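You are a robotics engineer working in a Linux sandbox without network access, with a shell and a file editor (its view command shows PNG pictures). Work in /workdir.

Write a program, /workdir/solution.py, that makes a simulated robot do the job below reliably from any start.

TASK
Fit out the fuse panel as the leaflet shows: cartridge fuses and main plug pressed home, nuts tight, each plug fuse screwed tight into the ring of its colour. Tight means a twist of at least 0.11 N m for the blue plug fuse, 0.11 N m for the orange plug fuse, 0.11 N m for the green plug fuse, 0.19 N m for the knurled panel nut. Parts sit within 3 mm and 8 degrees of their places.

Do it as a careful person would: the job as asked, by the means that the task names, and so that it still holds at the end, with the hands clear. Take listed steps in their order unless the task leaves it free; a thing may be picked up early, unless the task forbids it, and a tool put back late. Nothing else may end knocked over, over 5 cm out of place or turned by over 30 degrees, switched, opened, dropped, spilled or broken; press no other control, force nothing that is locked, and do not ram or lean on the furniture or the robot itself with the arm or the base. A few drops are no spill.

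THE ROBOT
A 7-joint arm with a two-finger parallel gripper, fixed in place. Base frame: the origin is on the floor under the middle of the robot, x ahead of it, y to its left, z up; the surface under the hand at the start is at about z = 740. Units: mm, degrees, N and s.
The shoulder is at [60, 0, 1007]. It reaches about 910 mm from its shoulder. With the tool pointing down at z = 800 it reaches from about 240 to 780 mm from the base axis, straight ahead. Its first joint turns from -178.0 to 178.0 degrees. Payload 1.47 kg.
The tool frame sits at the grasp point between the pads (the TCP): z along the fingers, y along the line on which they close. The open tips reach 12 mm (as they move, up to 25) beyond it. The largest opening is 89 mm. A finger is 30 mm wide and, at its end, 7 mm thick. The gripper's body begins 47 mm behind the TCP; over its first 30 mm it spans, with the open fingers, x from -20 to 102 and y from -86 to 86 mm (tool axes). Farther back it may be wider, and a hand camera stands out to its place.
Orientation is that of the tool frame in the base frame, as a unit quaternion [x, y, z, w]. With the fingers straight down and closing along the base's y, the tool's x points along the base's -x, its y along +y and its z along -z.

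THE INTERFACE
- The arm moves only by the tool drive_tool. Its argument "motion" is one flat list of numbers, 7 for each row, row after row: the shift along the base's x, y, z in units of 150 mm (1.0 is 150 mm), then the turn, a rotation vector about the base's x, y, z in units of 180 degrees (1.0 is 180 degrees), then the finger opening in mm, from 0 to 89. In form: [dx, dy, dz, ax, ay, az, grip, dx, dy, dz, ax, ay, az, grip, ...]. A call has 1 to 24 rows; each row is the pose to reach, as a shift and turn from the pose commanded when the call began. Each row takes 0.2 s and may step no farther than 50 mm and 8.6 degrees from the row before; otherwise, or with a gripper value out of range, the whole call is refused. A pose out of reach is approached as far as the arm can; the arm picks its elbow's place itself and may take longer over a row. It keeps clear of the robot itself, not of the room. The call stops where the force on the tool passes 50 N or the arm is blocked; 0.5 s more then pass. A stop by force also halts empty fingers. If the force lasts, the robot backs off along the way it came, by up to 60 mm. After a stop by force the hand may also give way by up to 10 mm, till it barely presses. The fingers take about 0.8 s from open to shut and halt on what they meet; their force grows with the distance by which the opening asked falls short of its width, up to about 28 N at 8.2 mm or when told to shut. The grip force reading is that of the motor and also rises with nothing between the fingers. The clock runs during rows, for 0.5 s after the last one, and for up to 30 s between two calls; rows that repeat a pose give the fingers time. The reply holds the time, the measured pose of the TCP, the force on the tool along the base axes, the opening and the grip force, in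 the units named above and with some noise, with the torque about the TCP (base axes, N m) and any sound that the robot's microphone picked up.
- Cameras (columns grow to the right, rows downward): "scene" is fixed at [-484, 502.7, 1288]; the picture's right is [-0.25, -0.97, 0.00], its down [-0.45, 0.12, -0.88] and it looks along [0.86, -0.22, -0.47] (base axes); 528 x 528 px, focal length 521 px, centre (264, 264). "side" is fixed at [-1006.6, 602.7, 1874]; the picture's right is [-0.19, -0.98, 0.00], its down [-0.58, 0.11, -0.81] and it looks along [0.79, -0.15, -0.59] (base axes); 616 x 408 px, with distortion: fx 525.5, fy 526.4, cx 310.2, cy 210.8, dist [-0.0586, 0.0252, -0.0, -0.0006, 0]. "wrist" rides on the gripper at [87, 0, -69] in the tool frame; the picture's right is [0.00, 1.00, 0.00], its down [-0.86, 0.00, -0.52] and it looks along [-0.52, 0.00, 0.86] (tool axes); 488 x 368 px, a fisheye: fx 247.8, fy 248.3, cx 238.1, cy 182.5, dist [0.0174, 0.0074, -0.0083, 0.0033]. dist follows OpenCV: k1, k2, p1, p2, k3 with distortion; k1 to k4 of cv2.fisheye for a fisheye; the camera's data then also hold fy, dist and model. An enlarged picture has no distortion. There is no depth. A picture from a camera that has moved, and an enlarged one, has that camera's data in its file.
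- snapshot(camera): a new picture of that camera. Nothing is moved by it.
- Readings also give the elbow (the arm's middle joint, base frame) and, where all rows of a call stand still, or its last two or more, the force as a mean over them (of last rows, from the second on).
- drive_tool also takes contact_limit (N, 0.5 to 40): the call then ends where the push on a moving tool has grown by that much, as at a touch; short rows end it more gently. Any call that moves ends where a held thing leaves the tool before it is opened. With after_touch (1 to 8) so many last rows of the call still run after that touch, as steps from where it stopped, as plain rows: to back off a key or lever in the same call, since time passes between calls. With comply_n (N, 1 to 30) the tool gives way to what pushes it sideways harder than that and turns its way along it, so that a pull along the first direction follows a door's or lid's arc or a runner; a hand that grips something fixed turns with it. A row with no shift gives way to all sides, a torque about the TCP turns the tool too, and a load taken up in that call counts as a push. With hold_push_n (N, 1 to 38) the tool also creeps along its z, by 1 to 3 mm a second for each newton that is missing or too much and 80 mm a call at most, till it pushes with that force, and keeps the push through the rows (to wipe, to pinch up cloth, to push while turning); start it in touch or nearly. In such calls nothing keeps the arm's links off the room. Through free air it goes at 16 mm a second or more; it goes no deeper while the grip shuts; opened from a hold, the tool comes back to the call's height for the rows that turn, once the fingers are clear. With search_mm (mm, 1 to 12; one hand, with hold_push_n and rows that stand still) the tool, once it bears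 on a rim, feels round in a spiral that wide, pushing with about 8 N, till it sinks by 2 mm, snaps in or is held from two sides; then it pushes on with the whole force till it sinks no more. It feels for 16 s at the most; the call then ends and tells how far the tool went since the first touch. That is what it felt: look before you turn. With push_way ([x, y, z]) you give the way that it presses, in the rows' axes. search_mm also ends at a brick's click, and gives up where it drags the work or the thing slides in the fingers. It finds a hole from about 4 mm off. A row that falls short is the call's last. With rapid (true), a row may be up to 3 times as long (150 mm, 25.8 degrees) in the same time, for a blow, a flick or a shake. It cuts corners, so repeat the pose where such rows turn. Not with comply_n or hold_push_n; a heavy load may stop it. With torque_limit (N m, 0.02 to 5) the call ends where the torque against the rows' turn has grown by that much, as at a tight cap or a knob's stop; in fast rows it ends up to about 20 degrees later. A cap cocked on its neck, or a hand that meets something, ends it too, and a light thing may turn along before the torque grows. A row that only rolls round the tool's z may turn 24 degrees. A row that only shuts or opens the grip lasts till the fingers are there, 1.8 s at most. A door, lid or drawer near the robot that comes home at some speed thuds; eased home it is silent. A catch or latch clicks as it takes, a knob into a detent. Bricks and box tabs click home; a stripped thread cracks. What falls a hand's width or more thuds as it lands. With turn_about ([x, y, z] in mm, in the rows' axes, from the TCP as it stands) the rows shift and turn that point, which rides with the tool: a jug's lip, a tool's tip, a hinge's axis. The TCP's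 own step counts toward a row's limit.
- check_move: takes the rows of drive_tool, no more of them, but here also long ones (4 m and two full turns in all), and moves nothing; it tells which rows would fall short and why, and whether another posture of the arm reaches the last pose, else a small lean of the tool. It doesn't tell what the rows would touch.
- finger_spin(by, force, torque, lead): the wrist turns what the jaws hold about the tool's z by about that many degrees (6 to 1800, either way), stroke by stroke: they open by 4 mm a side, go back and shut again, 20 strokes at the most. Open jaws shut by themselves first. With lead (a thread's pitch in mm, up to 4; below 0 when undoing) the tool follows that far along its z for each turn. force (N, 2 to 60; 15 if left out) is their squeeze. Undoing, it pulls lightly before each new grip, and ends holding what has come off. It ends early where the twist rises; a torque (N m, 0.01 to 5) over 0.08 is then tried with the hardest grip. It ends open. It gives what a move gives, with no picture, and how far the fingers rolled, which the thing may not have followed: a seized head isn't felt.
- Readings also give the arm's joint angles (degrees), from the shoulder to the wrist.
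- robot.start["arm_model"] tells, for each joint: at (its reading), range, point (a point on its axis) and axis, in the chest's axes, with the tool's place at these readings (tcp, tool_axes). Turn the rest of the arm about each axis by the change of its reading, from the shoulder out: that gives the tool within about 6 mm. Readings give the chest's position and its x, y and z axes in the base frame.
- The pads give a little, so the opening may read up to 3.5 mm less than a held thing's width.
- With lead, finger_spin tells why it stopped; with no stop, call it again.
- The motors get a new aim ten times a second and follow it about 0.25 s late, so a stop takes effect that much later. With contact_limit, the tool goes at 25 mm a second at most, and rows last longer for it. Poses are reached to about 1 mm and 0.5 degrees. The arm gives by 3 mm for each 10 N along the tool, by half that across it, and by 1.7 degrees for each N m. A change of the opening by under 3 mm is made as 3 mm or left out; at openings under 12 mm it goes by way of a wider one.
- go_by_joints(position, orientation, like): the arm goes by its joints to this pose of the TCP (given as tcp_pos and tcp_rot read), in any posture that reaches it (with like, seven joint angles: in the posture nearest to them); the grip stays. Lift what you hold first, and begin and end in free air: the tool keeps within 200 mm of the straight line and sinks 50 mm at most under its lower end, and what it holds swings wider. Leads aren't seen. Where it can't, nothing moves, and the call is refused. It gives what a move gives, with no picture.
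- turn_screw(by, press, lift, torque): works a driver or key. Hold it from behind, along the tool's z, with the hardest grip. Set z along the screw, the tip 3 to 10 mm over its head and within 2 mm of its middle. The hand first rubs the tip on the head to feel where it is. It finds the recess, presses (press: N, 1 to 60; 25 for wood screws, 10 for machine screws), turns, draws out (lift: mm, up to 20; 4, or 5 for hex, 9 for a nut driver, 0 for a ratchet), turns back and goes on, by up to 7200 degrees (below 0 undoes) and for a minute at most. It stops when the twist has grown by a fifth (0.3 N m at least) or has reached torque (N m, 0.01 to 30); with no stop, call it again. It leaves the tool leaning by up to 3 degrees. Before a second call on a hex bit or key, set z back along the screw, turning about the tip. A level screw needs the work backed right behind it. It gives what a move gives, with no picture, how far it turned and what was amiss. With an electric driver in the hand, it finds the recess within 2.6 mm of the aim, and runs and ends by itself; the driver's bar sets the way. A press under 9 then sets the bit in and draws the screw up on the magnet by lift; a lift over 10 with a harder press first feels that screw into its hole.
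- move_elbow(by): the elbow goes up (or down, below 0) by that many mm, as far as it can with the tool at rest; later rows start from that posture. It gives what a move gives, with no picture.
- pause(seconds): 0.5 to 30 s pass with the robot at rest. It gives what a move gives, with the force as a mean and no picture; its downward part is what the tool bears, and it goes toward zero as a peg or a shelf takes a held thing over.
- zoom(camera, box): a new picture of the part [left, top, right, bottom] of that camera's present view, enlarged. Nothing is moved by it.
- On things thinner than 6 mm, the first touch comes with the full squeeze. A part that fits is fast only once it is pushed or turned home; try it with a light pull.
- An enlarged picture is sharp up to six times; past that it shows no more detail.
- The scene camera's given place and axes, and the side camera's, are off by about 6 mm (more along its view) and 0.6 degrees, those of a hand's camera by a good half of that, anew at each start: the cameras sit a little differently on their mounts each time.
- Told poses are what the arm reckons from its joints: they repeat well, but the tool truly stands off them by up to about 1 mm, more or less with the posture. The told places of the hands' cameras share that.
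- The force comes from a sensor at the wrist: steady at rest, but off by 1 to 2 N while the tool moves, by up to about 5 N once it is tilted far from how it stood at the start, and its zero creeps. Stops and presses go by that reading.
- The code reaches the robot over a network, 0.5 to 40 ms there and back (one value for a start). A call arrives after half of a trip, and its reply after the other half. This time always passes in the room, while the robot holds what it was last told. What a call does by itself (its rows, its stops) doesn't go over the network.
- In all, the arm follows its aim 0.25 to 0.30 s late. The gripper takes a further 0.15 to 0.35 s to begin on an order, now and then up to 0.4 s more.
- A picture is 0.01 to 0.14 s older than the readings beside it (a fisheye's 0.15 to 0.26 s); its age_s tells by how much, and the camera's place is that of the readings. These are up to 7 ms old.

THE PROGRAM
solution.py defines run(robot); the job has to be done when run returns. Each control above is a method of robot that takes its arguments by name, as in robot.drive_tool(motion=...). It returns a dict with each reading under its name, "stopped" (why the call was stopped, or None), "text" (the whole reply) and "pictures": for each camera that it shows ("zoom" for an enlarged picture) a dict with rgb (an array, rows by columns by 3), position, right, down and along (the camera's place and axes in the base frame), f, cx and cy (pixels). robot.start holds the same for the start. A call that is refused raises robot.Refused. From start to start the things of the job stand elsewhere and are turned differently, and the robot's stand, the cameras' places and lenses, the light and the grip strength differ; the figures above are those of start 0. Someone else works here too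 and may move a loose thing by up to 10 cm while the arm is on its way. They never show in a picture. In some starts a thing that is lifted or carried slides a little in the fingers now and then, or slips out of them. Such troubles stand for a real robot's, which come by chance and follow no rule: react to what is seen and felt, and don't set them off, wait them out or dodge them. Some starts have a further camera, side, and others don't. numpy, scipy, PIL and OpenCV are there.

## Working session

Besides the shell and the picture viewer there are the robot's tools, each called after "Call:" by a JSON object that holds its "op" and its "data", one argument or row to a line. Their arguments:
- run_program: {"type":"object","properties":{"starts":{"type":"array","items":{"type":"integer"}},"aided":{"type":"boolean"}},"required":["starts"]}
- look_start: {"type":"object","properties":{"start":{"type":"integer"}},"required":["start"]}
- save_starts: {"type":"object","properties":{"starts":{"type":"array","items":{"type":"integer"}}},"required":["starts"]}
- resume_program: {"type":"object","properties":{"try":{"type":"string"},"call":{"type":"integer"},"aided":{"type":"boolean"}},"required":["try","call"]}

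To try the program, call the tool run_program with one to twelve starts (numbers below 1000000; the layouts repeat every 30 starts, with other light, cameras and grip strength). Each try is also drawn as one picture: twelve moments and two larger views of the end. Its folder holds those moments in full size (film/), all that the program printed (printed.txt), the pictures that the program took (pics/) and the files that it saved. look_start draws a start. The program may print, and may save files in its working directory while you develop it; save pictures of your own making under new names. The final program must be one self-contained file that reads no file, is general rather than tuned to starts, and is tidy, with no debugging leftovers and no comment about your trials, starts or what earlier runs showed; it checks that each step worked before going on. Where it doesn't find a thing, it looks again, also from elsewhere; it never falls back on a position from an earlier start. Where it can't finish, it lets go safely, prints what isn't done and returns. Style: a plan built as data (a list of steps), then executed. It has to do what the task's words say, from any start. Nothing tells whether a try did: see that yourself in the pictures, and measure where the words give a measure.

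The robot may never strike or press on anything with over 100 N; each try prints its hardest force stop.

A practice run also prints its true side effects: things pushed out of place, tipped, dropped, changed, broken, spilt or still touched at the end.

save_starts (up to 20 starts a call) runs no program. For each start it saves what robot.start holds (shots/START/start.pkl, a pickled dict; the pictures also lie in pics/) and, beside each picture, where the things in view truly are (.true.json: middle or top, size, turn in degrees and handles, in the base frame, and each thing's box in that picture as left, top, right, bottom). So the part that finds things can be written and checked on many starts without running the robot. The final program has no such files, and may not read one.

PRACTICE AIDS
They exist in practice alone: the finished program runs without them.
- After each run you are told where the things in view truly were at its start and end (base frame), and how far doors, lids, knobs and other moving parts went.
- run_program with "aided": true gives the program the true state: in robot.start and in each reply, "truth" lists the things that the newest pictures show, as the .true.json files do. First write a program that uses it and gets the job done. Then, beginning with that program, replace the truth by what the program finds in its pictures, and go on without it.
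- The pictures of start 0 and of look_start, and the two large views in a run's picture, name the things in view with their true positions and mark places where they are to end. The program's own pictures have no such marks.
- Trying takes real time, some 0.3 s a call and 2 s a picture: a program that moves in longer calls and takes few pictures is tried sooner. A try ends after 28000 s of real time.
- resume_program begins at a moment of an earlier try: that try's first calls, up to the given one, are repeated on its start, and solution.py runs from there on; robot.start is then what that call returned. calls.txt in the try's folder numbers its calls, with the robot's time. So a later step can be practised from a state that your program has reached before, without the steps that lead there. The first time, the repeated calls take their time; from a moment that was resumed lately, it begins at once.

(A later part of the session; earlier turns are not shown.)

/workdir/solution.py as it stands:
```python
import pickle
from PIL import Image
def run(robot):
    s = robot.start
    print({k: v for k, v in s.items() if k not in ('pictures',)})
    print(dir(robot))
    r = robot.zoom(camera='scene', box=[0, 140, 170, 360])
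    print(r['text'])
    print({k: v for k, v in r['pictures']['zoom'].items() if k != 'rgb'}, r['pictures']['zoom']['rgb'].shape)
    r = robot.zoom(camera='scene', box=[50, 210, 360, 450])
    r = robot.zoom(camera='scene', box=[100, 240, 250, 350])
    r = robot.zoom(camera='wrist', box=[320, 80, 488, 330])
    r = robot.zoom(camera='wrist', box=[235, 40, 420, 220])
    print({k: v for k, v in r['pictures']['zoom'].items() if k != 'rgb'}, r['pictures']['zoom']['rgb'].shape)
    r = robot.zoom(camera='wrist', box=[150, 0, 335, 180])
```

View /workdir/pics/m_scene_0.png

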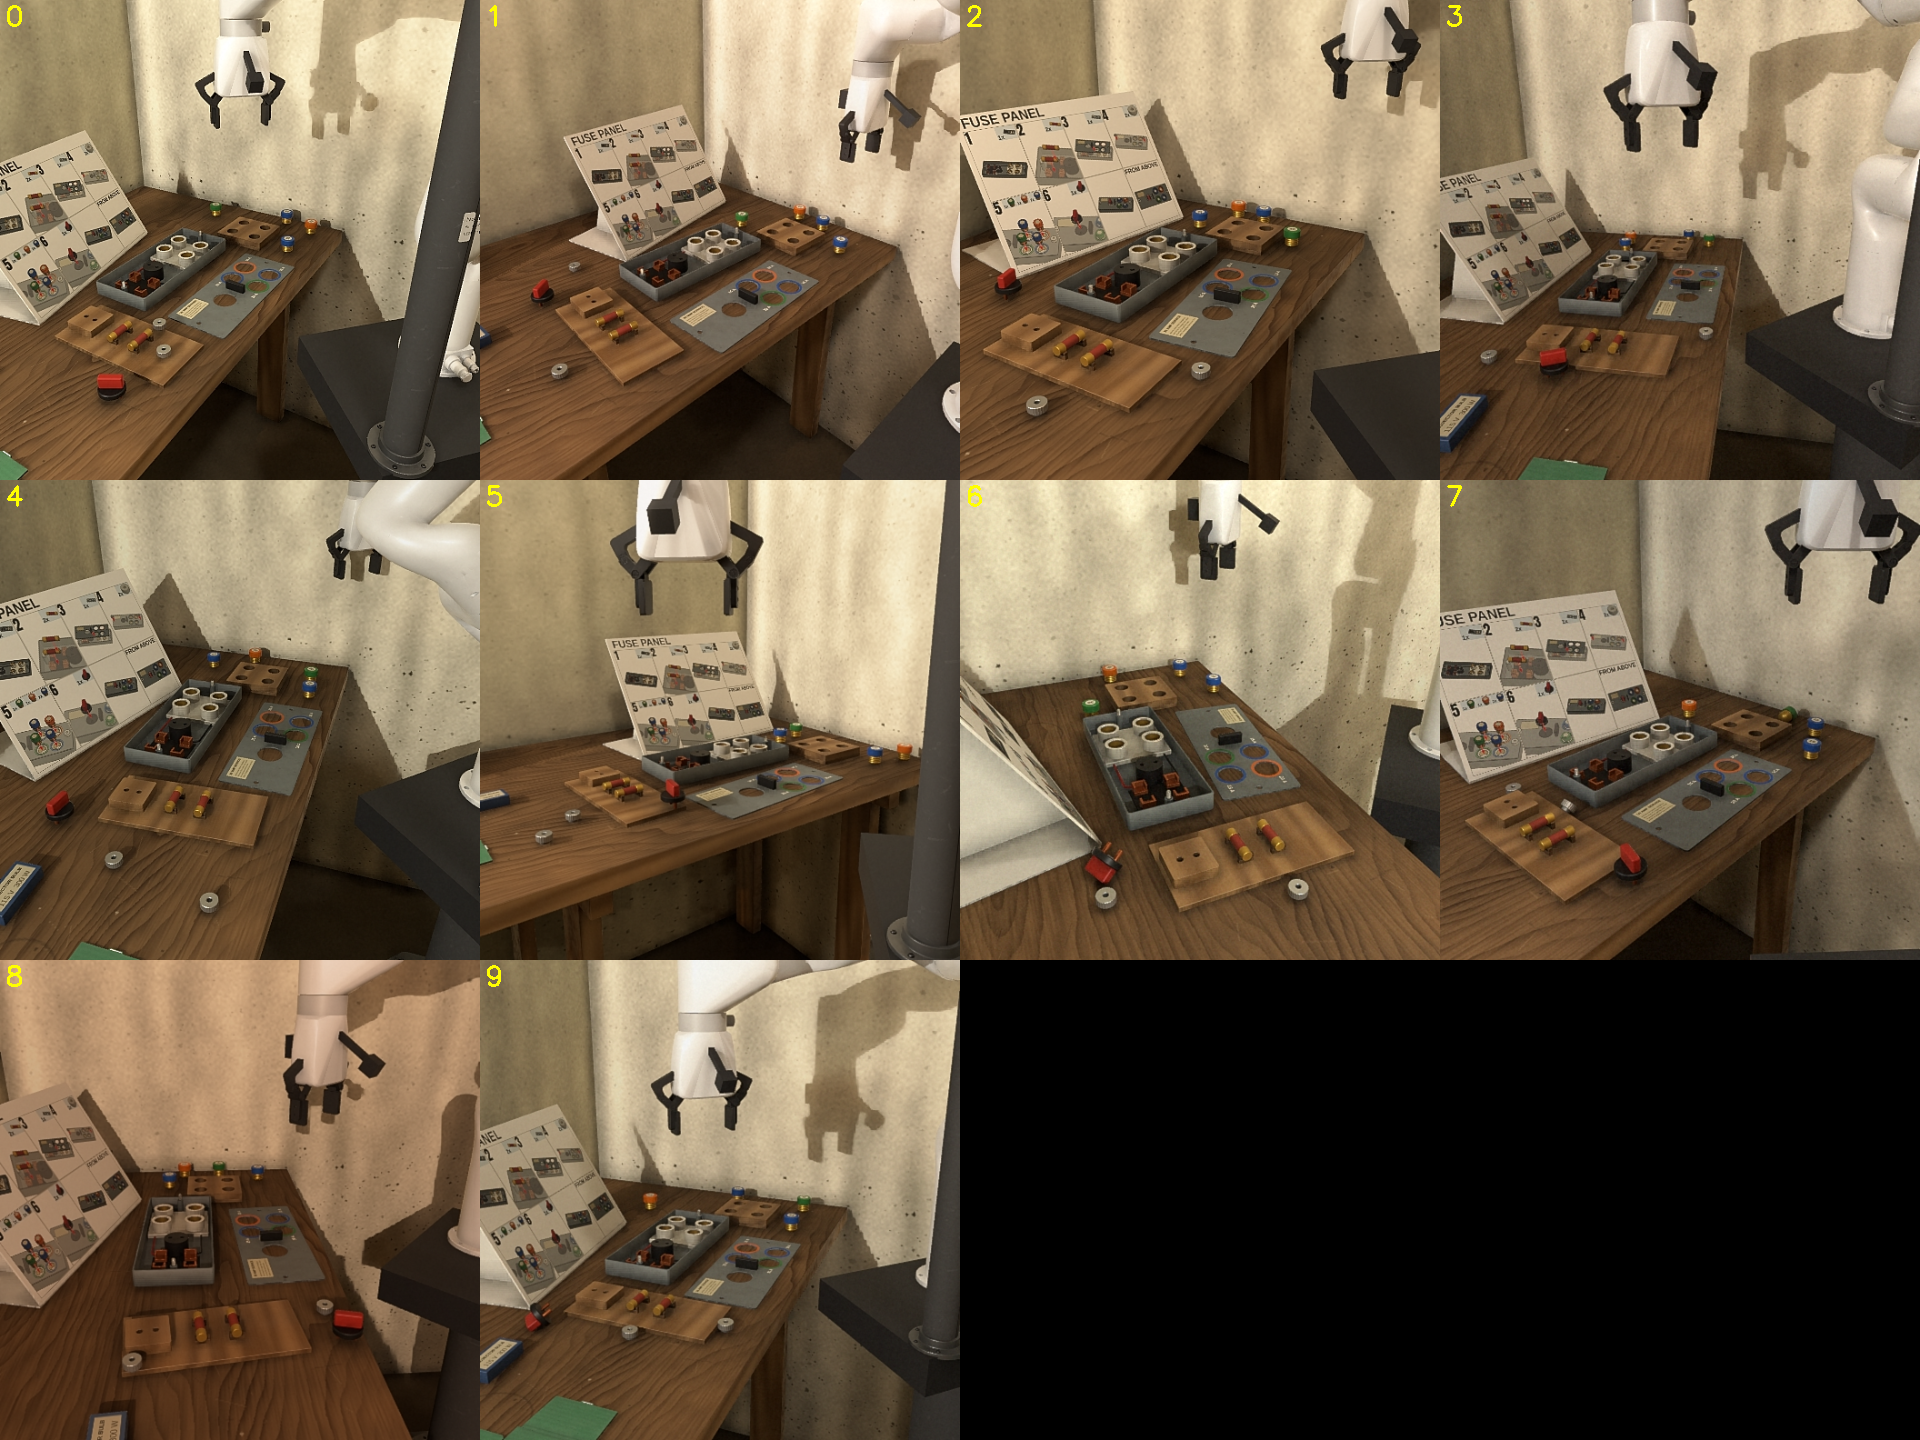

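View /workdir/pics/m_wrist_0.png

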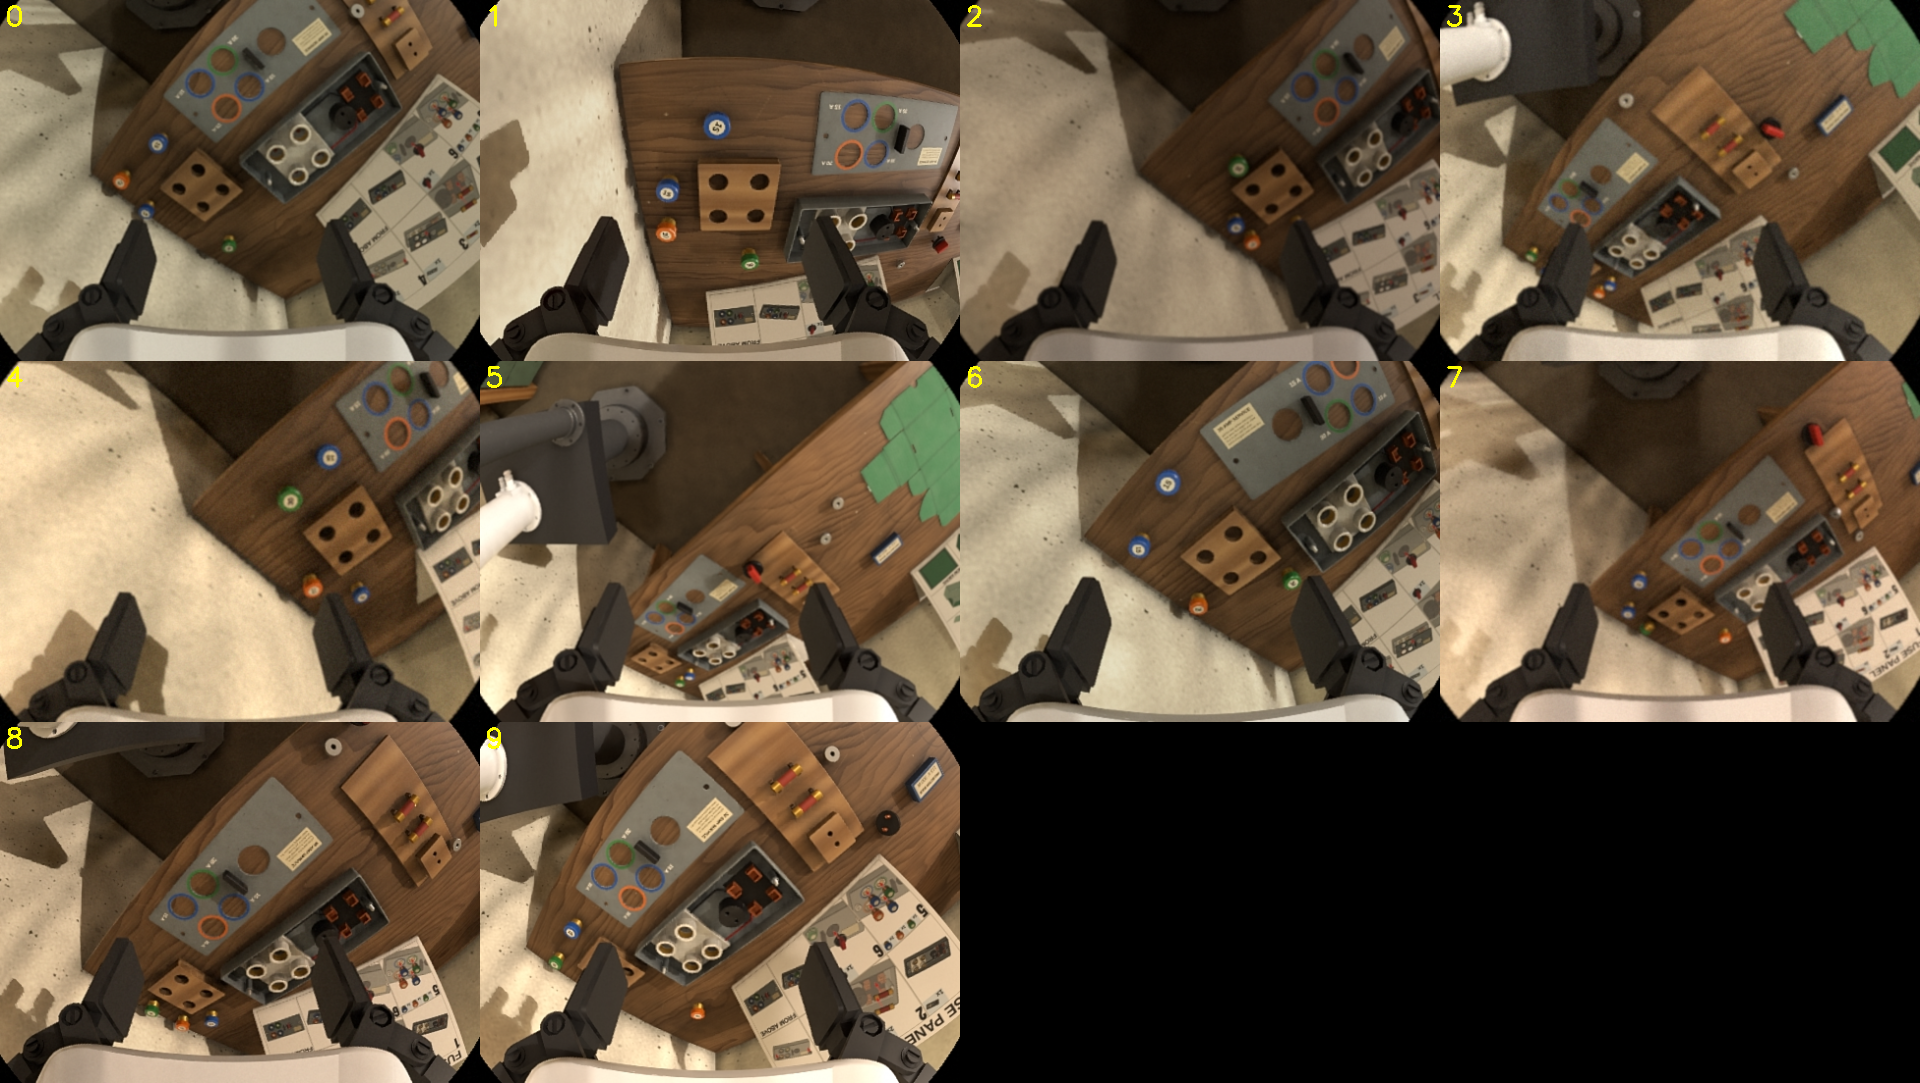

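View /workdir/pics/m_scene_1.png

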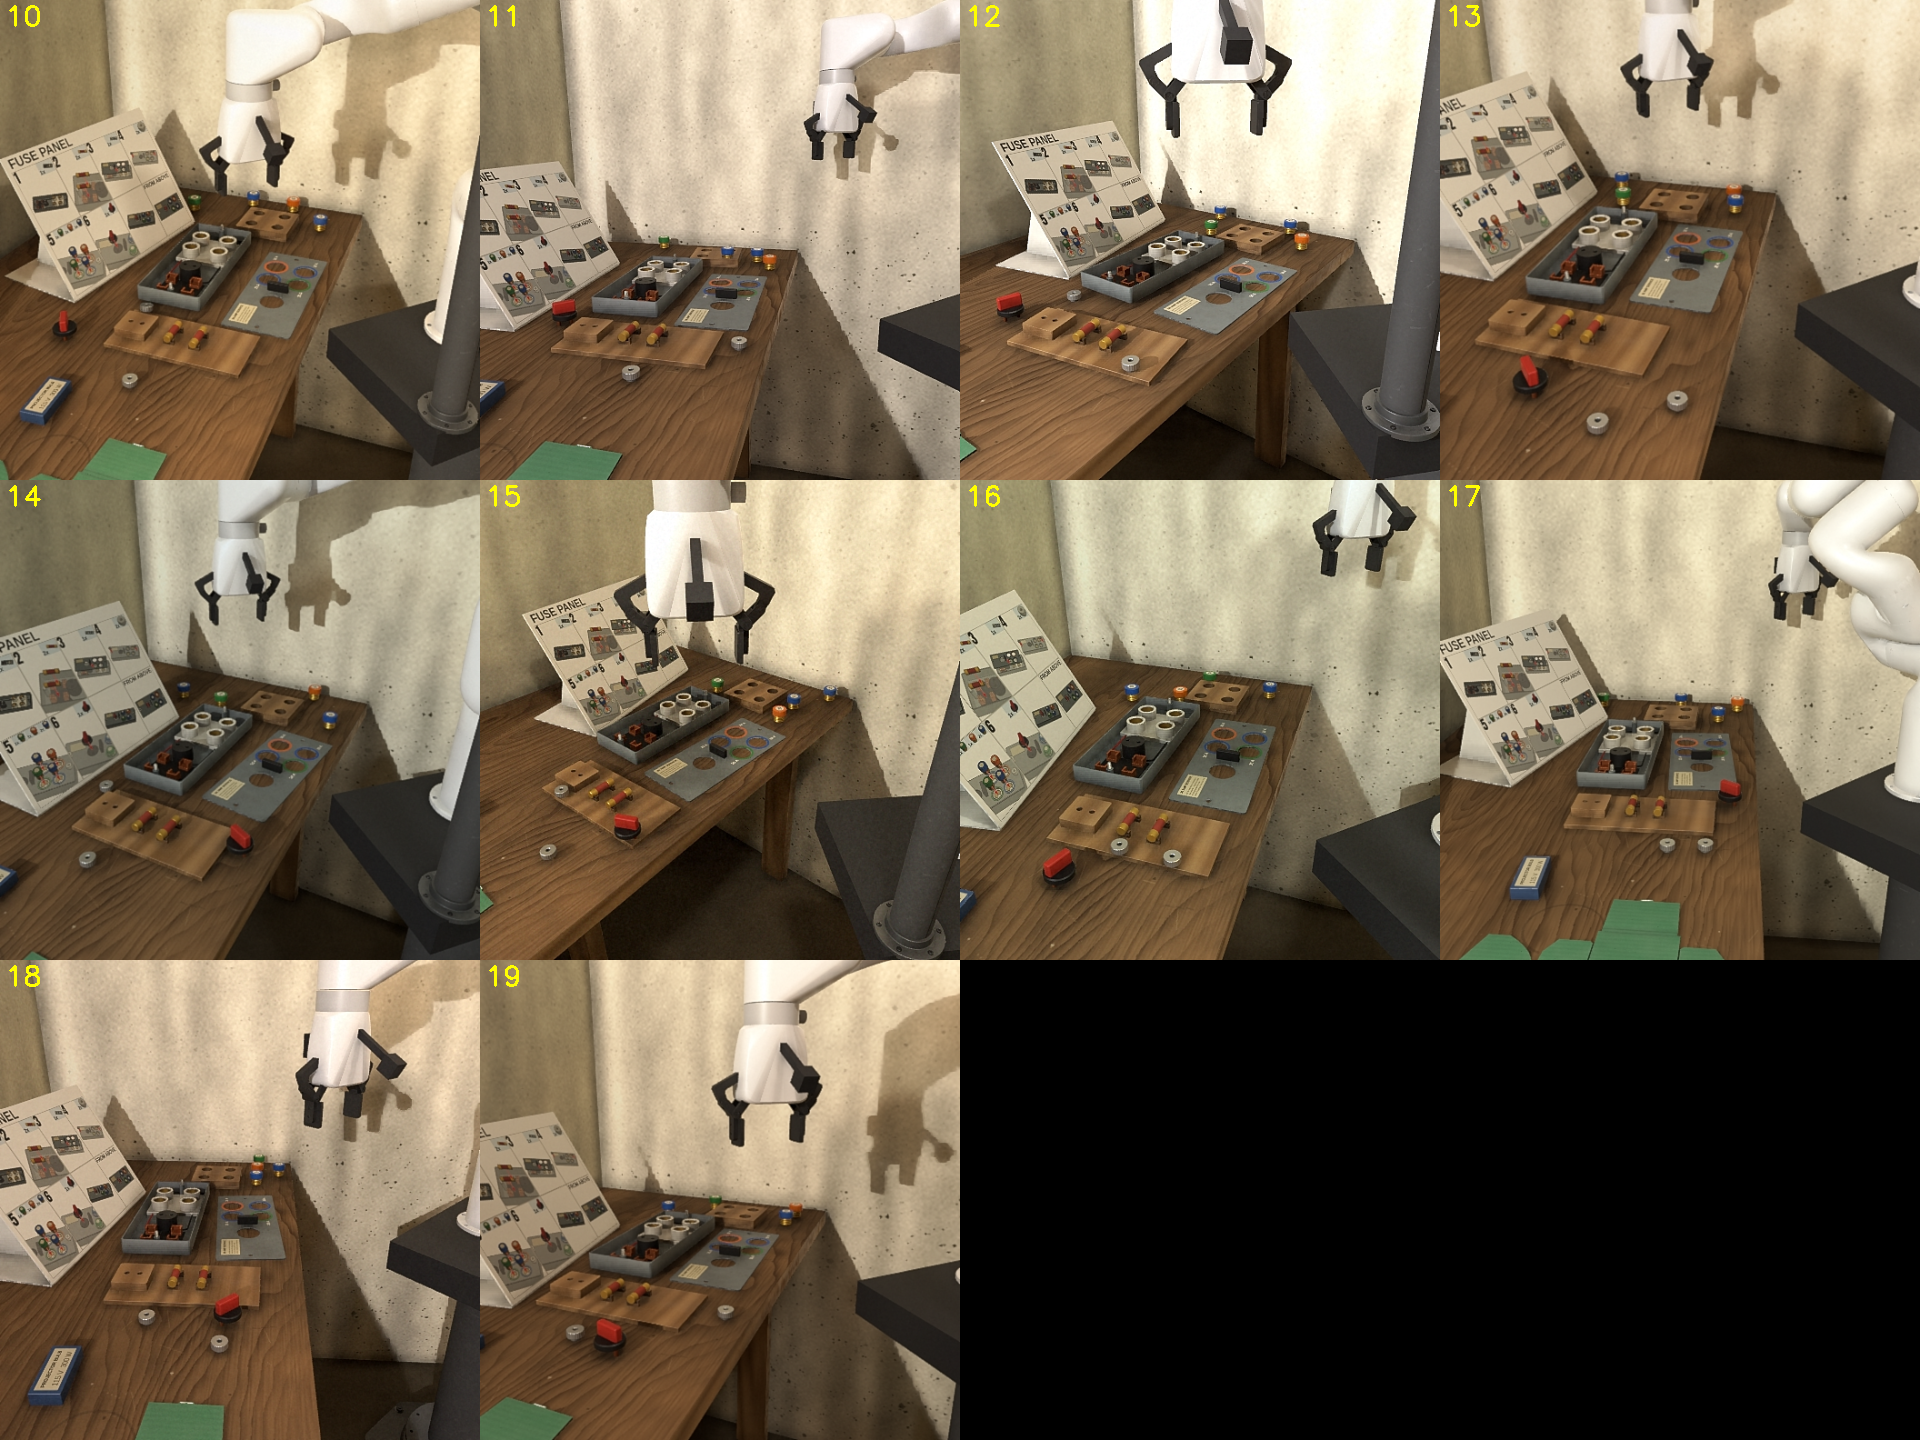

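```bash
cd /workdir; python3 - <<'EOF'
import json,glob
for i in range(20):
    T={}
    for f in glob.glob(f'shots/{i}/pics/*.true.json'):
        for t in json.load(open(f))['things']:
            T[(t['name'],tuple(t['centre']))]=t
    for t in T.values():
        if (t['tilt'] not in (0,) and t['name']!='cartridge fuse') or (i in(9,13) and t['name'] in ('fuse parts board','fuse panel leaflet')) or (t['name']=='cartridge fuse' and t['tilt']!=8): print(i,{k:v for k,v in t.items() if k!='box'})
print(set(t['name'] for f in glob.glob('shots/*/pics/*.true.json') for t in json.load(open(f))['things']))
import pickle
for i in range(20):
    s=pickle.load(open(f'shots/{i}/start.pkl','rb'))
    print(i,{k:v for k,v in s['pictures']['wrist'].items() if k in('f','fy','cx','cy','dist')}, s['pictures']['scene']['f'], s['pictures']['scene'].get('model'))
EOF
```

```text
6 {'name': 'main plug', 'centre': [464.0, 508.0, 758.0], 'size': [43.0, 43.0, 44.0], 'yaw': 71.0, 'tilt': 125, 'foot_top_z': [727.0, 788.0]}
7 {'name': 'knurled panel nut', 'centre': [447.0, 453.0, 751.0], 'size': [24.0, 24.0, 15.0], 'yaw': -167.0, 'tilt': 53, 'foot_top_z': [733.0, 769.0]}
7 {'name': 'green plug fuse', 'centre': [786.0, 33.0, 755.0], 'size': [33.0, 33.0, 36.0], 'yaw': 33.0, 'tilt': 80, 'foot_top_z': [729.0, 781.0]}
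9 {'name': 'main plug', 'centre': [190.0, 715.0, 758.0], 'size': [43.0, 43.0, 44.0], 'yaw': -93.0, 'tilt': 125, 'foot_top_z': [727.0, 788.0]}
9 {'name': 'fuse parts board', 'centre': [163.0, 544.0, 752.0], 'size': [116.0, 250.0, 24.0], 'yaw': -45.0, 'tilt': 0, 'foot_top_z': [740.0, 764.0]}
9 {'name': 'fuse panel leaflet', 'centre': [475.0, 667.0, 873.0], 'size': [420.0, 193.0, 265.0], 'yaw': -38.0, 'tilt': 0, 'foot_top_z': [740.0, 1005.0]}
10 {'name': 'knurled panel nut', 'centre': [355.0, 501.0, 749.0], 'size': [24.0, 24.0, 15.0], 'yaw': 82.0, 'tilt': 11, 'foot_top_z': [738.0, 759.0]}
13 {'name': 'fuse panel leaflet', 'centre': [687.0, 515.0, 873.0], 'size': [420.0, 193.0, 265.0], 'yaw': -48.0, 'tilt': 0, 'foot_top_z': [740.0, 1005.0]}
13 {'name': 'fuse parts board', 'centre': [257.0, 551.0, 752.0], 'size': [116.0, 250.0, 24.0], 'yaw': -48.0, 'tilt': 0, 'foot_top_z': [740.0, 764.0]}
16 {'name': 'orange plug fuse', 'centre': [681.0, 205.0, 759.0], 'size': [33.0, 33.0, 36.0], 'yaw': 52.0, 'tilt': 3, 'foot_top_z': [739.0, 778.0]}
16 {'name': 'green plug fuse', 'centre': [739.0, 100.0, 759.0], 'size': [33.0, 33.0, 36.0], 'yaw': 126.0, 'tilt': 3, 'foot_top_z': [739.0, 778.0]}
{'green plug fuse', 'orange plug fuse', 'main plug', 'fuse panel leaflet', 'drilled fuse block', 'fuse panel', 'cartridge fuse', 'knurled panel nut', 'panel cover', 'blue plug fuse', 'fuse parts board'}
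0 {'f': 247.8, 'cx': 238.1, 'cy': 182.5, 'fy': 248.3, 'dist': array([ 0.0174,  0.0074, -0.0083,  0.0033])} 520.9 None
1 {'f': 247.8, 'cx': 238.1, 'cy': 182.5, 'fy': 248.3, 'dist': array([ 0.0174,  0.0074, -0.0083,  0.0033])} 505.7 None
2 {'f': 247.8, 'cx': 238.1, 'cy': 182.5, 'fy': 248.3, 'dist': array([ 0.0174,  0.0074, -0.0083,  0.0033])} 651.8 None
3 {'f': 247.8, 'cx': 238.1, 'cy': 182.5, 'fy': 248.3, 'dist': array([ 0.0174,  0.0074, -0.0083,  0.0033])} 469.1 None
4 {'f': 247.8, 'cx': 238.1, 'cy': 182.5, 'fy': 248.3, 'dist': array([ 0.0174,  0.0074, -0.0083,  0.0033])} 548.7 None
5 {'f': 247.8, 'cx': 238.1, 'cy': 182.5, 'fy': 248.3, 'dist': array([ 0.0174,  0.0074, -0.0083,  0.0033])} 572.3 None
6 {'f': 247.8, 'cx': 238.1, 'cy': 182.5, 'fy': 248.3, 'dist': array([ 0.0174,  0.0074, -0.0083,  0.0033])} 569.7 None
7 {'f': 247.8, 'cx': 238.1, 'cy': 182.5, 'fy': 248.3, 'dist': array([ 0.0174,  0.0074, -0.0083,  0.0033])} 569.6 None
8 {'f': 247.8, 'cx': 238.1, 'cy': 182.5, 'fy': 248.3, 'dist': array([ 0.0174,  0.0074, -0.0083,  0.0033])} 552.7 None
9 {'f': 247.8, 'cx': 238.1, 'cy': 182.5, 'fy': 248.3, 'dist': array([ 0.0174,  0.0074, -0.0083,  0.0033])} 725.3 None
10 {'f': 247.8, 'cx': 238.1, 'cy': 182.5, 'fy': 248.3, 'dist': array([ 0.0174,  0.0074, -0.0083,  0.0033])} 725.3 None
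11 {'f': 247.8, 'cx': 238.1, 'cy': 182.5, 'fy': 248.3, 'dist': array([ 0.0174,  0.0074, -0.0083,  0.0033])} 508.6 None
12 {'f': 247.8, 'cx': 238.1, 'cy': 182.5, 'fy': 248.3, 'dist': array([ 0.0174,  0.0074, -0.0083,  0.0033])} 529.0 None
13 {'f': 247.8, 'cx': 238.1, 'cy': 182.5, 'fy': 248.3, 'dist': array([ 0.0174,  0.0074, -0.0083,  0.0033])} 651.0 None
14 {'f': 247.8, 'cx': 238.1, 'cy': 182.5, 'fy': 248.3, 'dist': array([ 0.0174,  0.0074, -0.0083,  0.0033])} 523.3 None
15 {'f': 247.8, 'cx': 238.1, 'cy': 182.5, 'fy': 248.3, 'dist': array([ 0.0174,  0.0074, -0.0083,  0.0033])} 494.6 None
16 {'f': 247.8, 'cx': 238.1, 'cy': 182.5, 'fy': 248.3, 'dist': array([ 0.0174,  0.0074, -0.0083,  0.0033])} 546.7 None
17 {'f': 247.8, 'cx': 238.1, 'cy': 182.5, 'fy': 248.3, 'dist': array([ 0.0174,  0.0074, -0.0083,  0.0033])} 725.3 None
18 {'f': 247.8, 'cx': 238.1, 'cy': 182.5, 'fy': 248.3, 'dist': array([ 0.0174,  0.0074, -0.0083,  0.0033])} 516.6 None
19 {'f': 247.8, 'cx': 238.1, 'cy': 182.5, 'fy': 248.3, 'dist': array([ 0.0174,  0.0074, -0.0083,  0.0033])} 555.6 None
```

```bash
mkdir -p /workdir/dev && cd /workdir && cat > dev/xlib.py <<'EOF'
import numpy as np, time, pickle, cv2
from scipy.spatial.transform import Rotation as Rot
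np.set_printoptions(precision=2, suppress=True, linewidth=160)
def Rz(a): return Rot.from_euler('z', a, degrees=True).as_matrix()
def down(yaw, tilt=0.0):
    """tool x points to `yaw`; tilt>0 swings the fingers toward the camera side"""
    return Rz(yaw) @ np.diag([1., -1., -1.]) @ Rot.from_euler('y', tilt, degrees=True).as_matrix()
class Arm:
    def __init__(s, robot):
        s.robot = robot; s.r = robot.start; s.sync(); s.grip = min(89., s.r['width']); s.log = []
        s.truth = {}; s.take(s.r)
    def take(s, r):
        s.r = r
        if 'truth' in r: s.T = r['truth']
    def sync(s):
        s.p = np.array(s.r['tcp_pos']); s.R = Rot.from_quat(s.r['tcp_rot']).as_matrix()
    @property
    def pos(s): return np.array(s.r['tcp_pos'])
    @property
    def rot(s): return Rot.from_quat(s.r['tcp_rot']).as_matrix()
    def show(s, tag=''):
        r = s.r
        print(tag, 't', r['t'], 'p', r['tcp_pos'], 'cmd', s.p, 'F', r['contact_force'], 'M', r['moment'], 'w', r['width'], r['grasp_force'], 'q', r['joint angles'], 'stop', r['stopped'], '|', [l for l in r['text'].split('\n') if l.split(':')[0] not in ('t','tcp_pos','tcp_rot','contact_force','moment','width','grasp_force','joint angles','elbow','chest position','chest axes')])
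    def move(s, p=None, R=None, grip=None, step=40., turn=8., hold=0, **kw):
        p = s.p if p is None else np.array(p, float); R = s.R if R is None else R
        if grip is not None: s.grip = grip
        while True:
            d = p - s.p; w = Rot.from_matrix(R @ s.R.T).as_rotvec(degrees=True)
            n = max(1, int(np.ceil(max(np.linalg.norm(d) / step, np.linalg.norm(w) / turn))))
            m = min(n, 24 - hold)
            rows = [[*(d * k / n / 150), *(w * k / n / 180), s.grip] for k in range(1, m + 1)]
            if m == n: rows += [rows[-1]] * hold
            s.take(s.robot.drive_tool(motion=[float(v) for r in rows for v in r], **kw))
            if s.r['stopped']:
                s.sync(); return False
            s.p = s.p + d * m / n; s.R = Rot.from_rotvec(w * m / n, degrees=True).as_matrix() @ s.R
            if m == n: return True
    def call(s, name, **kw):
        s.take(getattr(s.robot, name)(**kw)); s.sync(); return s.r
    def joints(s, p, R, like=None):
        kw = {} if like is None else dict(like=[float(v) for v in like])
        return s.call('go_by_joints', position=[float(v) for v in p], orientation=[float(v) for v in Rot.from_matrix(R).as_quat()], **kw)
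    def zoom_at(s, X, half, cam=None):
        R = s.rot; c = s.pos + R @ [87, 0, -69]
        A = np.array([R @ [0, 1, 0], R @ [-0.856, 0, -0.518], R @ [-0.518, 0, 0.856]])
        v = A @ (np.array(X) - c); th = np.arctan2(np.hypot(v[0], v[1]), v[2]); u = v[:2] / np.hypot(v[0], v[1]) * th * 248 + [238, 182.5]
        h = 248 * half / np.linalg.norm(v)
        box = [max(0, u[0] - h), max(0, u[1] - h), min(488, u[0] + h), min(368, u[1] + h)]
        r = s.robot.zoom(camera='wrist', box=[int(round(b)) for b in box])
        pic = r['pictures']['zoom']
        print('zoom', np.round(box), r['text'][:60], pic['f'], pic['cx'], pic['cy'], pic['rgb'].shape)
        return pic
def thing(T, name, k=0):
    return [t for t in T if t['name'] == name][k]
EOF
cat > dev/e1.py <<'EOF'
def run(robot):
    a = Arm(robot); T = robot.start['truth']
    P = np.array(thing(T, 'fuse panel')['centre']); ex = Rz(-45) @ [1, 0, 0]; ey = Rz(-45) @ [0, 1, 0]
    t0 = time.time()
    def view(X, yaw, h, halves, tilt=-31.2):
        R = down(yaw, 31.2)
        p = np.array(X) + [0, 0, h] - R @ [87, 0, -69]
        a.move(p, R, hold=2); a.show('view'); print(time.time() - t0, list(a.r.get('pictures', {})))
        for hf in halves: a.zoom_at(X, hf)
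        print(time.time() - t0)
    a.move([400, 300, 1050], down(135)); a.show()
    view(P + [0, 0, 15], 135, 260, [170])
    view(P + 75 * ex + [0, 0, 15], 135, 200, [80])
    view(P - 75 * ex + [0, 0, 15], 135, 200, [80])
    a.zoom_at(P - 20 * ex + [0, 0, 15], 28)
    a.zoom_at(P - 90 * ex + [0, 0, 5], 50)
    C = np.array(thing(T, 'panel cover')['centre'])
    view(C - [0, 0, 10], 135, 280, [170])
    view(thing(T, 'cartridge fuse')['centre'], 135, 200, [100, 35])
    view(thing(T, 'main plug')['centre'], 135, 200, [35])
    view(thing(T, 'knurled panel nut')['centre'], 135, 200, [25])
    robot.snapshot(camera='scene'); robot.snapshot(camera='wrist')
EOF
cat dev/xlib.py dev/e1.py > solution.py
```

```text
(no output)
```

Call:
{"op": "run_program", "data": {
  "starts": [0],
  "aided": true
}}

```text
start 0: the program ran to its end; ended at 15 s after 20 calls; force stops 0; side effects: none; picture: runs/003_start0/film.png
truly, at the start (base frame, mm): panel cover middle [344.0, 288.0, 751.0], turned -46.0 degrees; cartridge fuse middle [204.0, 498.0, 761.0], turned -45.0 degrees; cartridge fuse middle [237.0, 532.0, 761.0], turned -45.0 degrees; knurled panel nut middle [243.0, 460.0, 755.0], turned -2.0 degrees; knurled panel nut middle [165.0, 462.0, 755.0], turned -64.0 degrees; blue plug fuse middle [483.0, 122.0, 758.0], turned -39.0 degrees; orange plug fuse middle [562.0, 28.0, 758.0], turned -65.0 degrees; green plug fuse middle [742.0, 245.0, 758.0], turned 136.0 degrees; blue plug fuse middle [640.0, 68.0, 758.0], turned 43.0 degrees; main plug middle [97.0, 549.0, 762.0], turned 165.0 degrees; fuse panel middle [463.0, 421.0, 763.0], turned -45.0 degrees; drilled fuse block middle [587.0, 191.0, 751.0], turned -45.0 degrees
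truly, at the end (base frame, mm): panel cover middle [344.0, 288.0, 751.0], turned -46.0 degrees; cartridge fuse middle [204.0, 498.0, 761.0], turned -45.0 degrees; cartridge fuse middle [237.0, 532.0, 761.0], turned -45.0 degrees; knurled panel nut middle [243.0, 460.0, 755.0], turned -2.0 degrees; knurled panel nut middle [165.0, 462.0, 755.0], turned -64.0 degrees; blue plug fuse middle [483.0, 122.0, 758.0], turned -39.0 degrees; orange plug fuse middle [562.0, 28.0, 758.0], turned -65.0 degrees; green plug fuse middle [742.0, 245.0, 758.0], turned 136.0 degrees; blue plug fuse middle [640.0, 68.0, 758.0], turned 43.0 degrees; main plug middle [97.0, 549.0, 762.0], turned 165.0 degrees; fuse parts board middle [224.0, 519.0, 752.0], turned -45.0 degrees; fuse panel middle [463.0, 421.0, 763.0], turned -45.0 degrees; fuse panel leaflet middle [549.0, 642.0, 873.0], turned -34.0 degrees; projector bulb carton middle [170.0, 792.0, 749.0], turned -41.0 degrees; green mailer right inner wall middle [3.0, 715.0, 741.0], turned to -0.0 degrees (shut 90.0, open 0.0); drilled fuse block middle [587.0, 191.0, 751.0], turned -45.0 degrees
truly, parts that move: green mailer right inner wall turns from 90 (shut) to 0 (open) degrees: -0 at the start, -0 to -0 on the way, -0 at the end; green mailer right wall top turns from 90 (shut) to 0 (open) degrees: -0 at the start, -0 to -0 on the way, -0 at the end; green mailer right outer wall turns from 90 (shut) to 0 (open) degrees: -0 at the start, -0 to -0 on the way, -0 at the end; green mailer right front ear turns from 90 (shut) to 0 (open) degrees: -0 at the start, -0 to -0 on the way, -0 at the end
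337. 282.] 2.21 times; it has an f, cx and cy of its own 548.5 244.1 242.4 (488, 488, 3)
5.464102268218994
view t 7.1 p [437.3, 446.7, 874.1] cmd [437.31 446.69 873.91] F [0.2, 0.5, 0.3] M [-0.08, 0.01, 0.04] w 88.8 0.1 q [33.5, 29.8, 7.1, 95.8, 31.7, 61.6, -112.3] stop None | ['mean force: [0.11, 0.54, 0.27]', "joints allow a turn about the tool's z of: [300.0, -110.0]"]
6.671638250350952 []
zoom [139.  83. 337. 281.] 2.21 times; it has an f, cx and cy of its own 548.5 244.1 245.2 (488, 488, 3)
7.571709394454956
zoom [204. 215. 271. 282.] 6.71 times; it has an f, cx and cy of its own 1663.7 248.1 -218.9 (488, 488, 3)
zoom [179. 106. 297. 223.] 3.94 times; it has an f, cx and cy of its own 975.9 244.3 320.0 (488, 488, 3)
view t 9.2 p [371.0, 260.4, 917.3] cmd [371.35 260.65 916.91] F [0.3, 0.4, 0.5] M [-0.08, 0.01, 0.04] w 88.8 0.1 q [22.3, -1.2, 2.7, 129.1, 32.0, 67.2, -126.6] stop None | ['mean force: [-0.12, 0.0, 0.44]', "joints allow a turn about the tool's z of: [300.0, -40.0]"]
10.002235412597656 []
zoom [ 88.  32. 388. 333.] 1.23 times; it has an f, cx and cy of its own 305.9 244.0 243.8 (488, 488, 3)
10.981888771057129
view t 11.6 p [230.6, 470.7, 857.0] cmd [231.35 470.65 856.91] F [0.3, 0.0, 0.4] M [-0.02, 0.02, 0.03] w 88.8 0.0 q [40.6, 12.0, 20.7, 127.2, 41.8, 40.4, -106.5] stop None | ['mean force: [0.23, 0.7, 0.19]', "joints allow a turn about the tool's z of: [280.0, -70.0]"]
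12.238424062728882 []
zoom [115.  59. 362. 307.] 1.65 times; it has an f, cx and cy of its own 410.0 242.9 242.6 (488, 488, 3)
zoom [195. 140. 282. 226.] 5.50 times; it has an f, cx and cy of its own 1362.1 241.3 241.0 (488, 488, 3)
14.208479404449463
view t 13.2 p [124.4, 521.8, 858.0] cmd [124.35 521.65 857.91] F [0.3, 0.0, 0.3] M [-0.01, 0.02, 0.01] w 88.8 0.2 q [49.9, 13.4, 27.5, 127.6, 42.6, 30.5, -94.5] stop None | ['mean force: [0.08, 0.56, 0.27]', "joints allow a turn about the tool's z of: [270.0, -150.0]"]
15.289736270904541 []
zoom [194. 139. 281. 226.] 5.50 times; it has an f, cx and cy of its own 1364.1 247.3 243.8 (488, 488, 3)
16.339759349822998
view t 15.1 p [270.3, 433.1, 851.2] cmd [270.35 432.65 850.91] F [0.0, 0.4, 0.1] M [-0.06, -0.01, 0.02] w 88.8 0.2 q [38.7, 10.9, 15.3, 128.5, 42.2, 44.1, -113.1] stop None | ['mean force: [0.31, 0.15, 0.23]', "joints allow a turn about the tool's z of: [290.0, -60.0]"]
17.67603850364685 []
zoom [206. 152. 268. 214.] 7.35 times; it has an f, cx and cy of its own 1820.4 252.2 240.0 (488, 488, 3)
18.827767610549927
```

```bash
cd /workdir; cat > dev/tile.py <<'EOF'
import sys, cv2, numpy as np, os
def tile(files, out, cols=3, size=488):
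    ims=[]
    for f in files:
        im=cv2.imread(f) if isinstance(f,str) else f
        s=size/max(im.shape[:2]); im=cv2.resize(im,None,fx=s,fy=s,interpolation=cv2.INTER_AREA if s<1 else cv2.INTER_CUBIC)
        c=np.zeros((size,size,3),np.uint8); c[:im.shape[0],:im.shape[1]]=im[:size,:size]
        if isinstance(f,str): cv2.putText(c,os.path.basename(f)[:-4],(4,14),0,0.45,(0,255,255),1)
        ims.append(c)
    while len(ims)%cols: ims.append(np.zeros_like(ims[0]))
    cv2.imwrite(out,np.vstack([np.hstack(ims[i:i+cols]) for i in range(0,len(ims),cols)]))
if __name__=='__main__':
    tile(sys.argv[3:],'/workdir/pics/t.png',int(sys.argv[1]),int(sys.argv[2]))
EOF
ls runs/003_start0/pics | grep png; python3 dev/tile.py 3 560 runs/003_start0/pics/*zoom.png
```

```text
000_scene.png
000_side.png
000_wrist.png
003_zoom.png
006_zoom.png
008_zoom.png
009_zoom.png
010_zoom.png
012_zoom.png
015_zoom.png
016_zoom.png
018_zoom.png
020_zoom.png
021_scene.png
022_wrist.png
```

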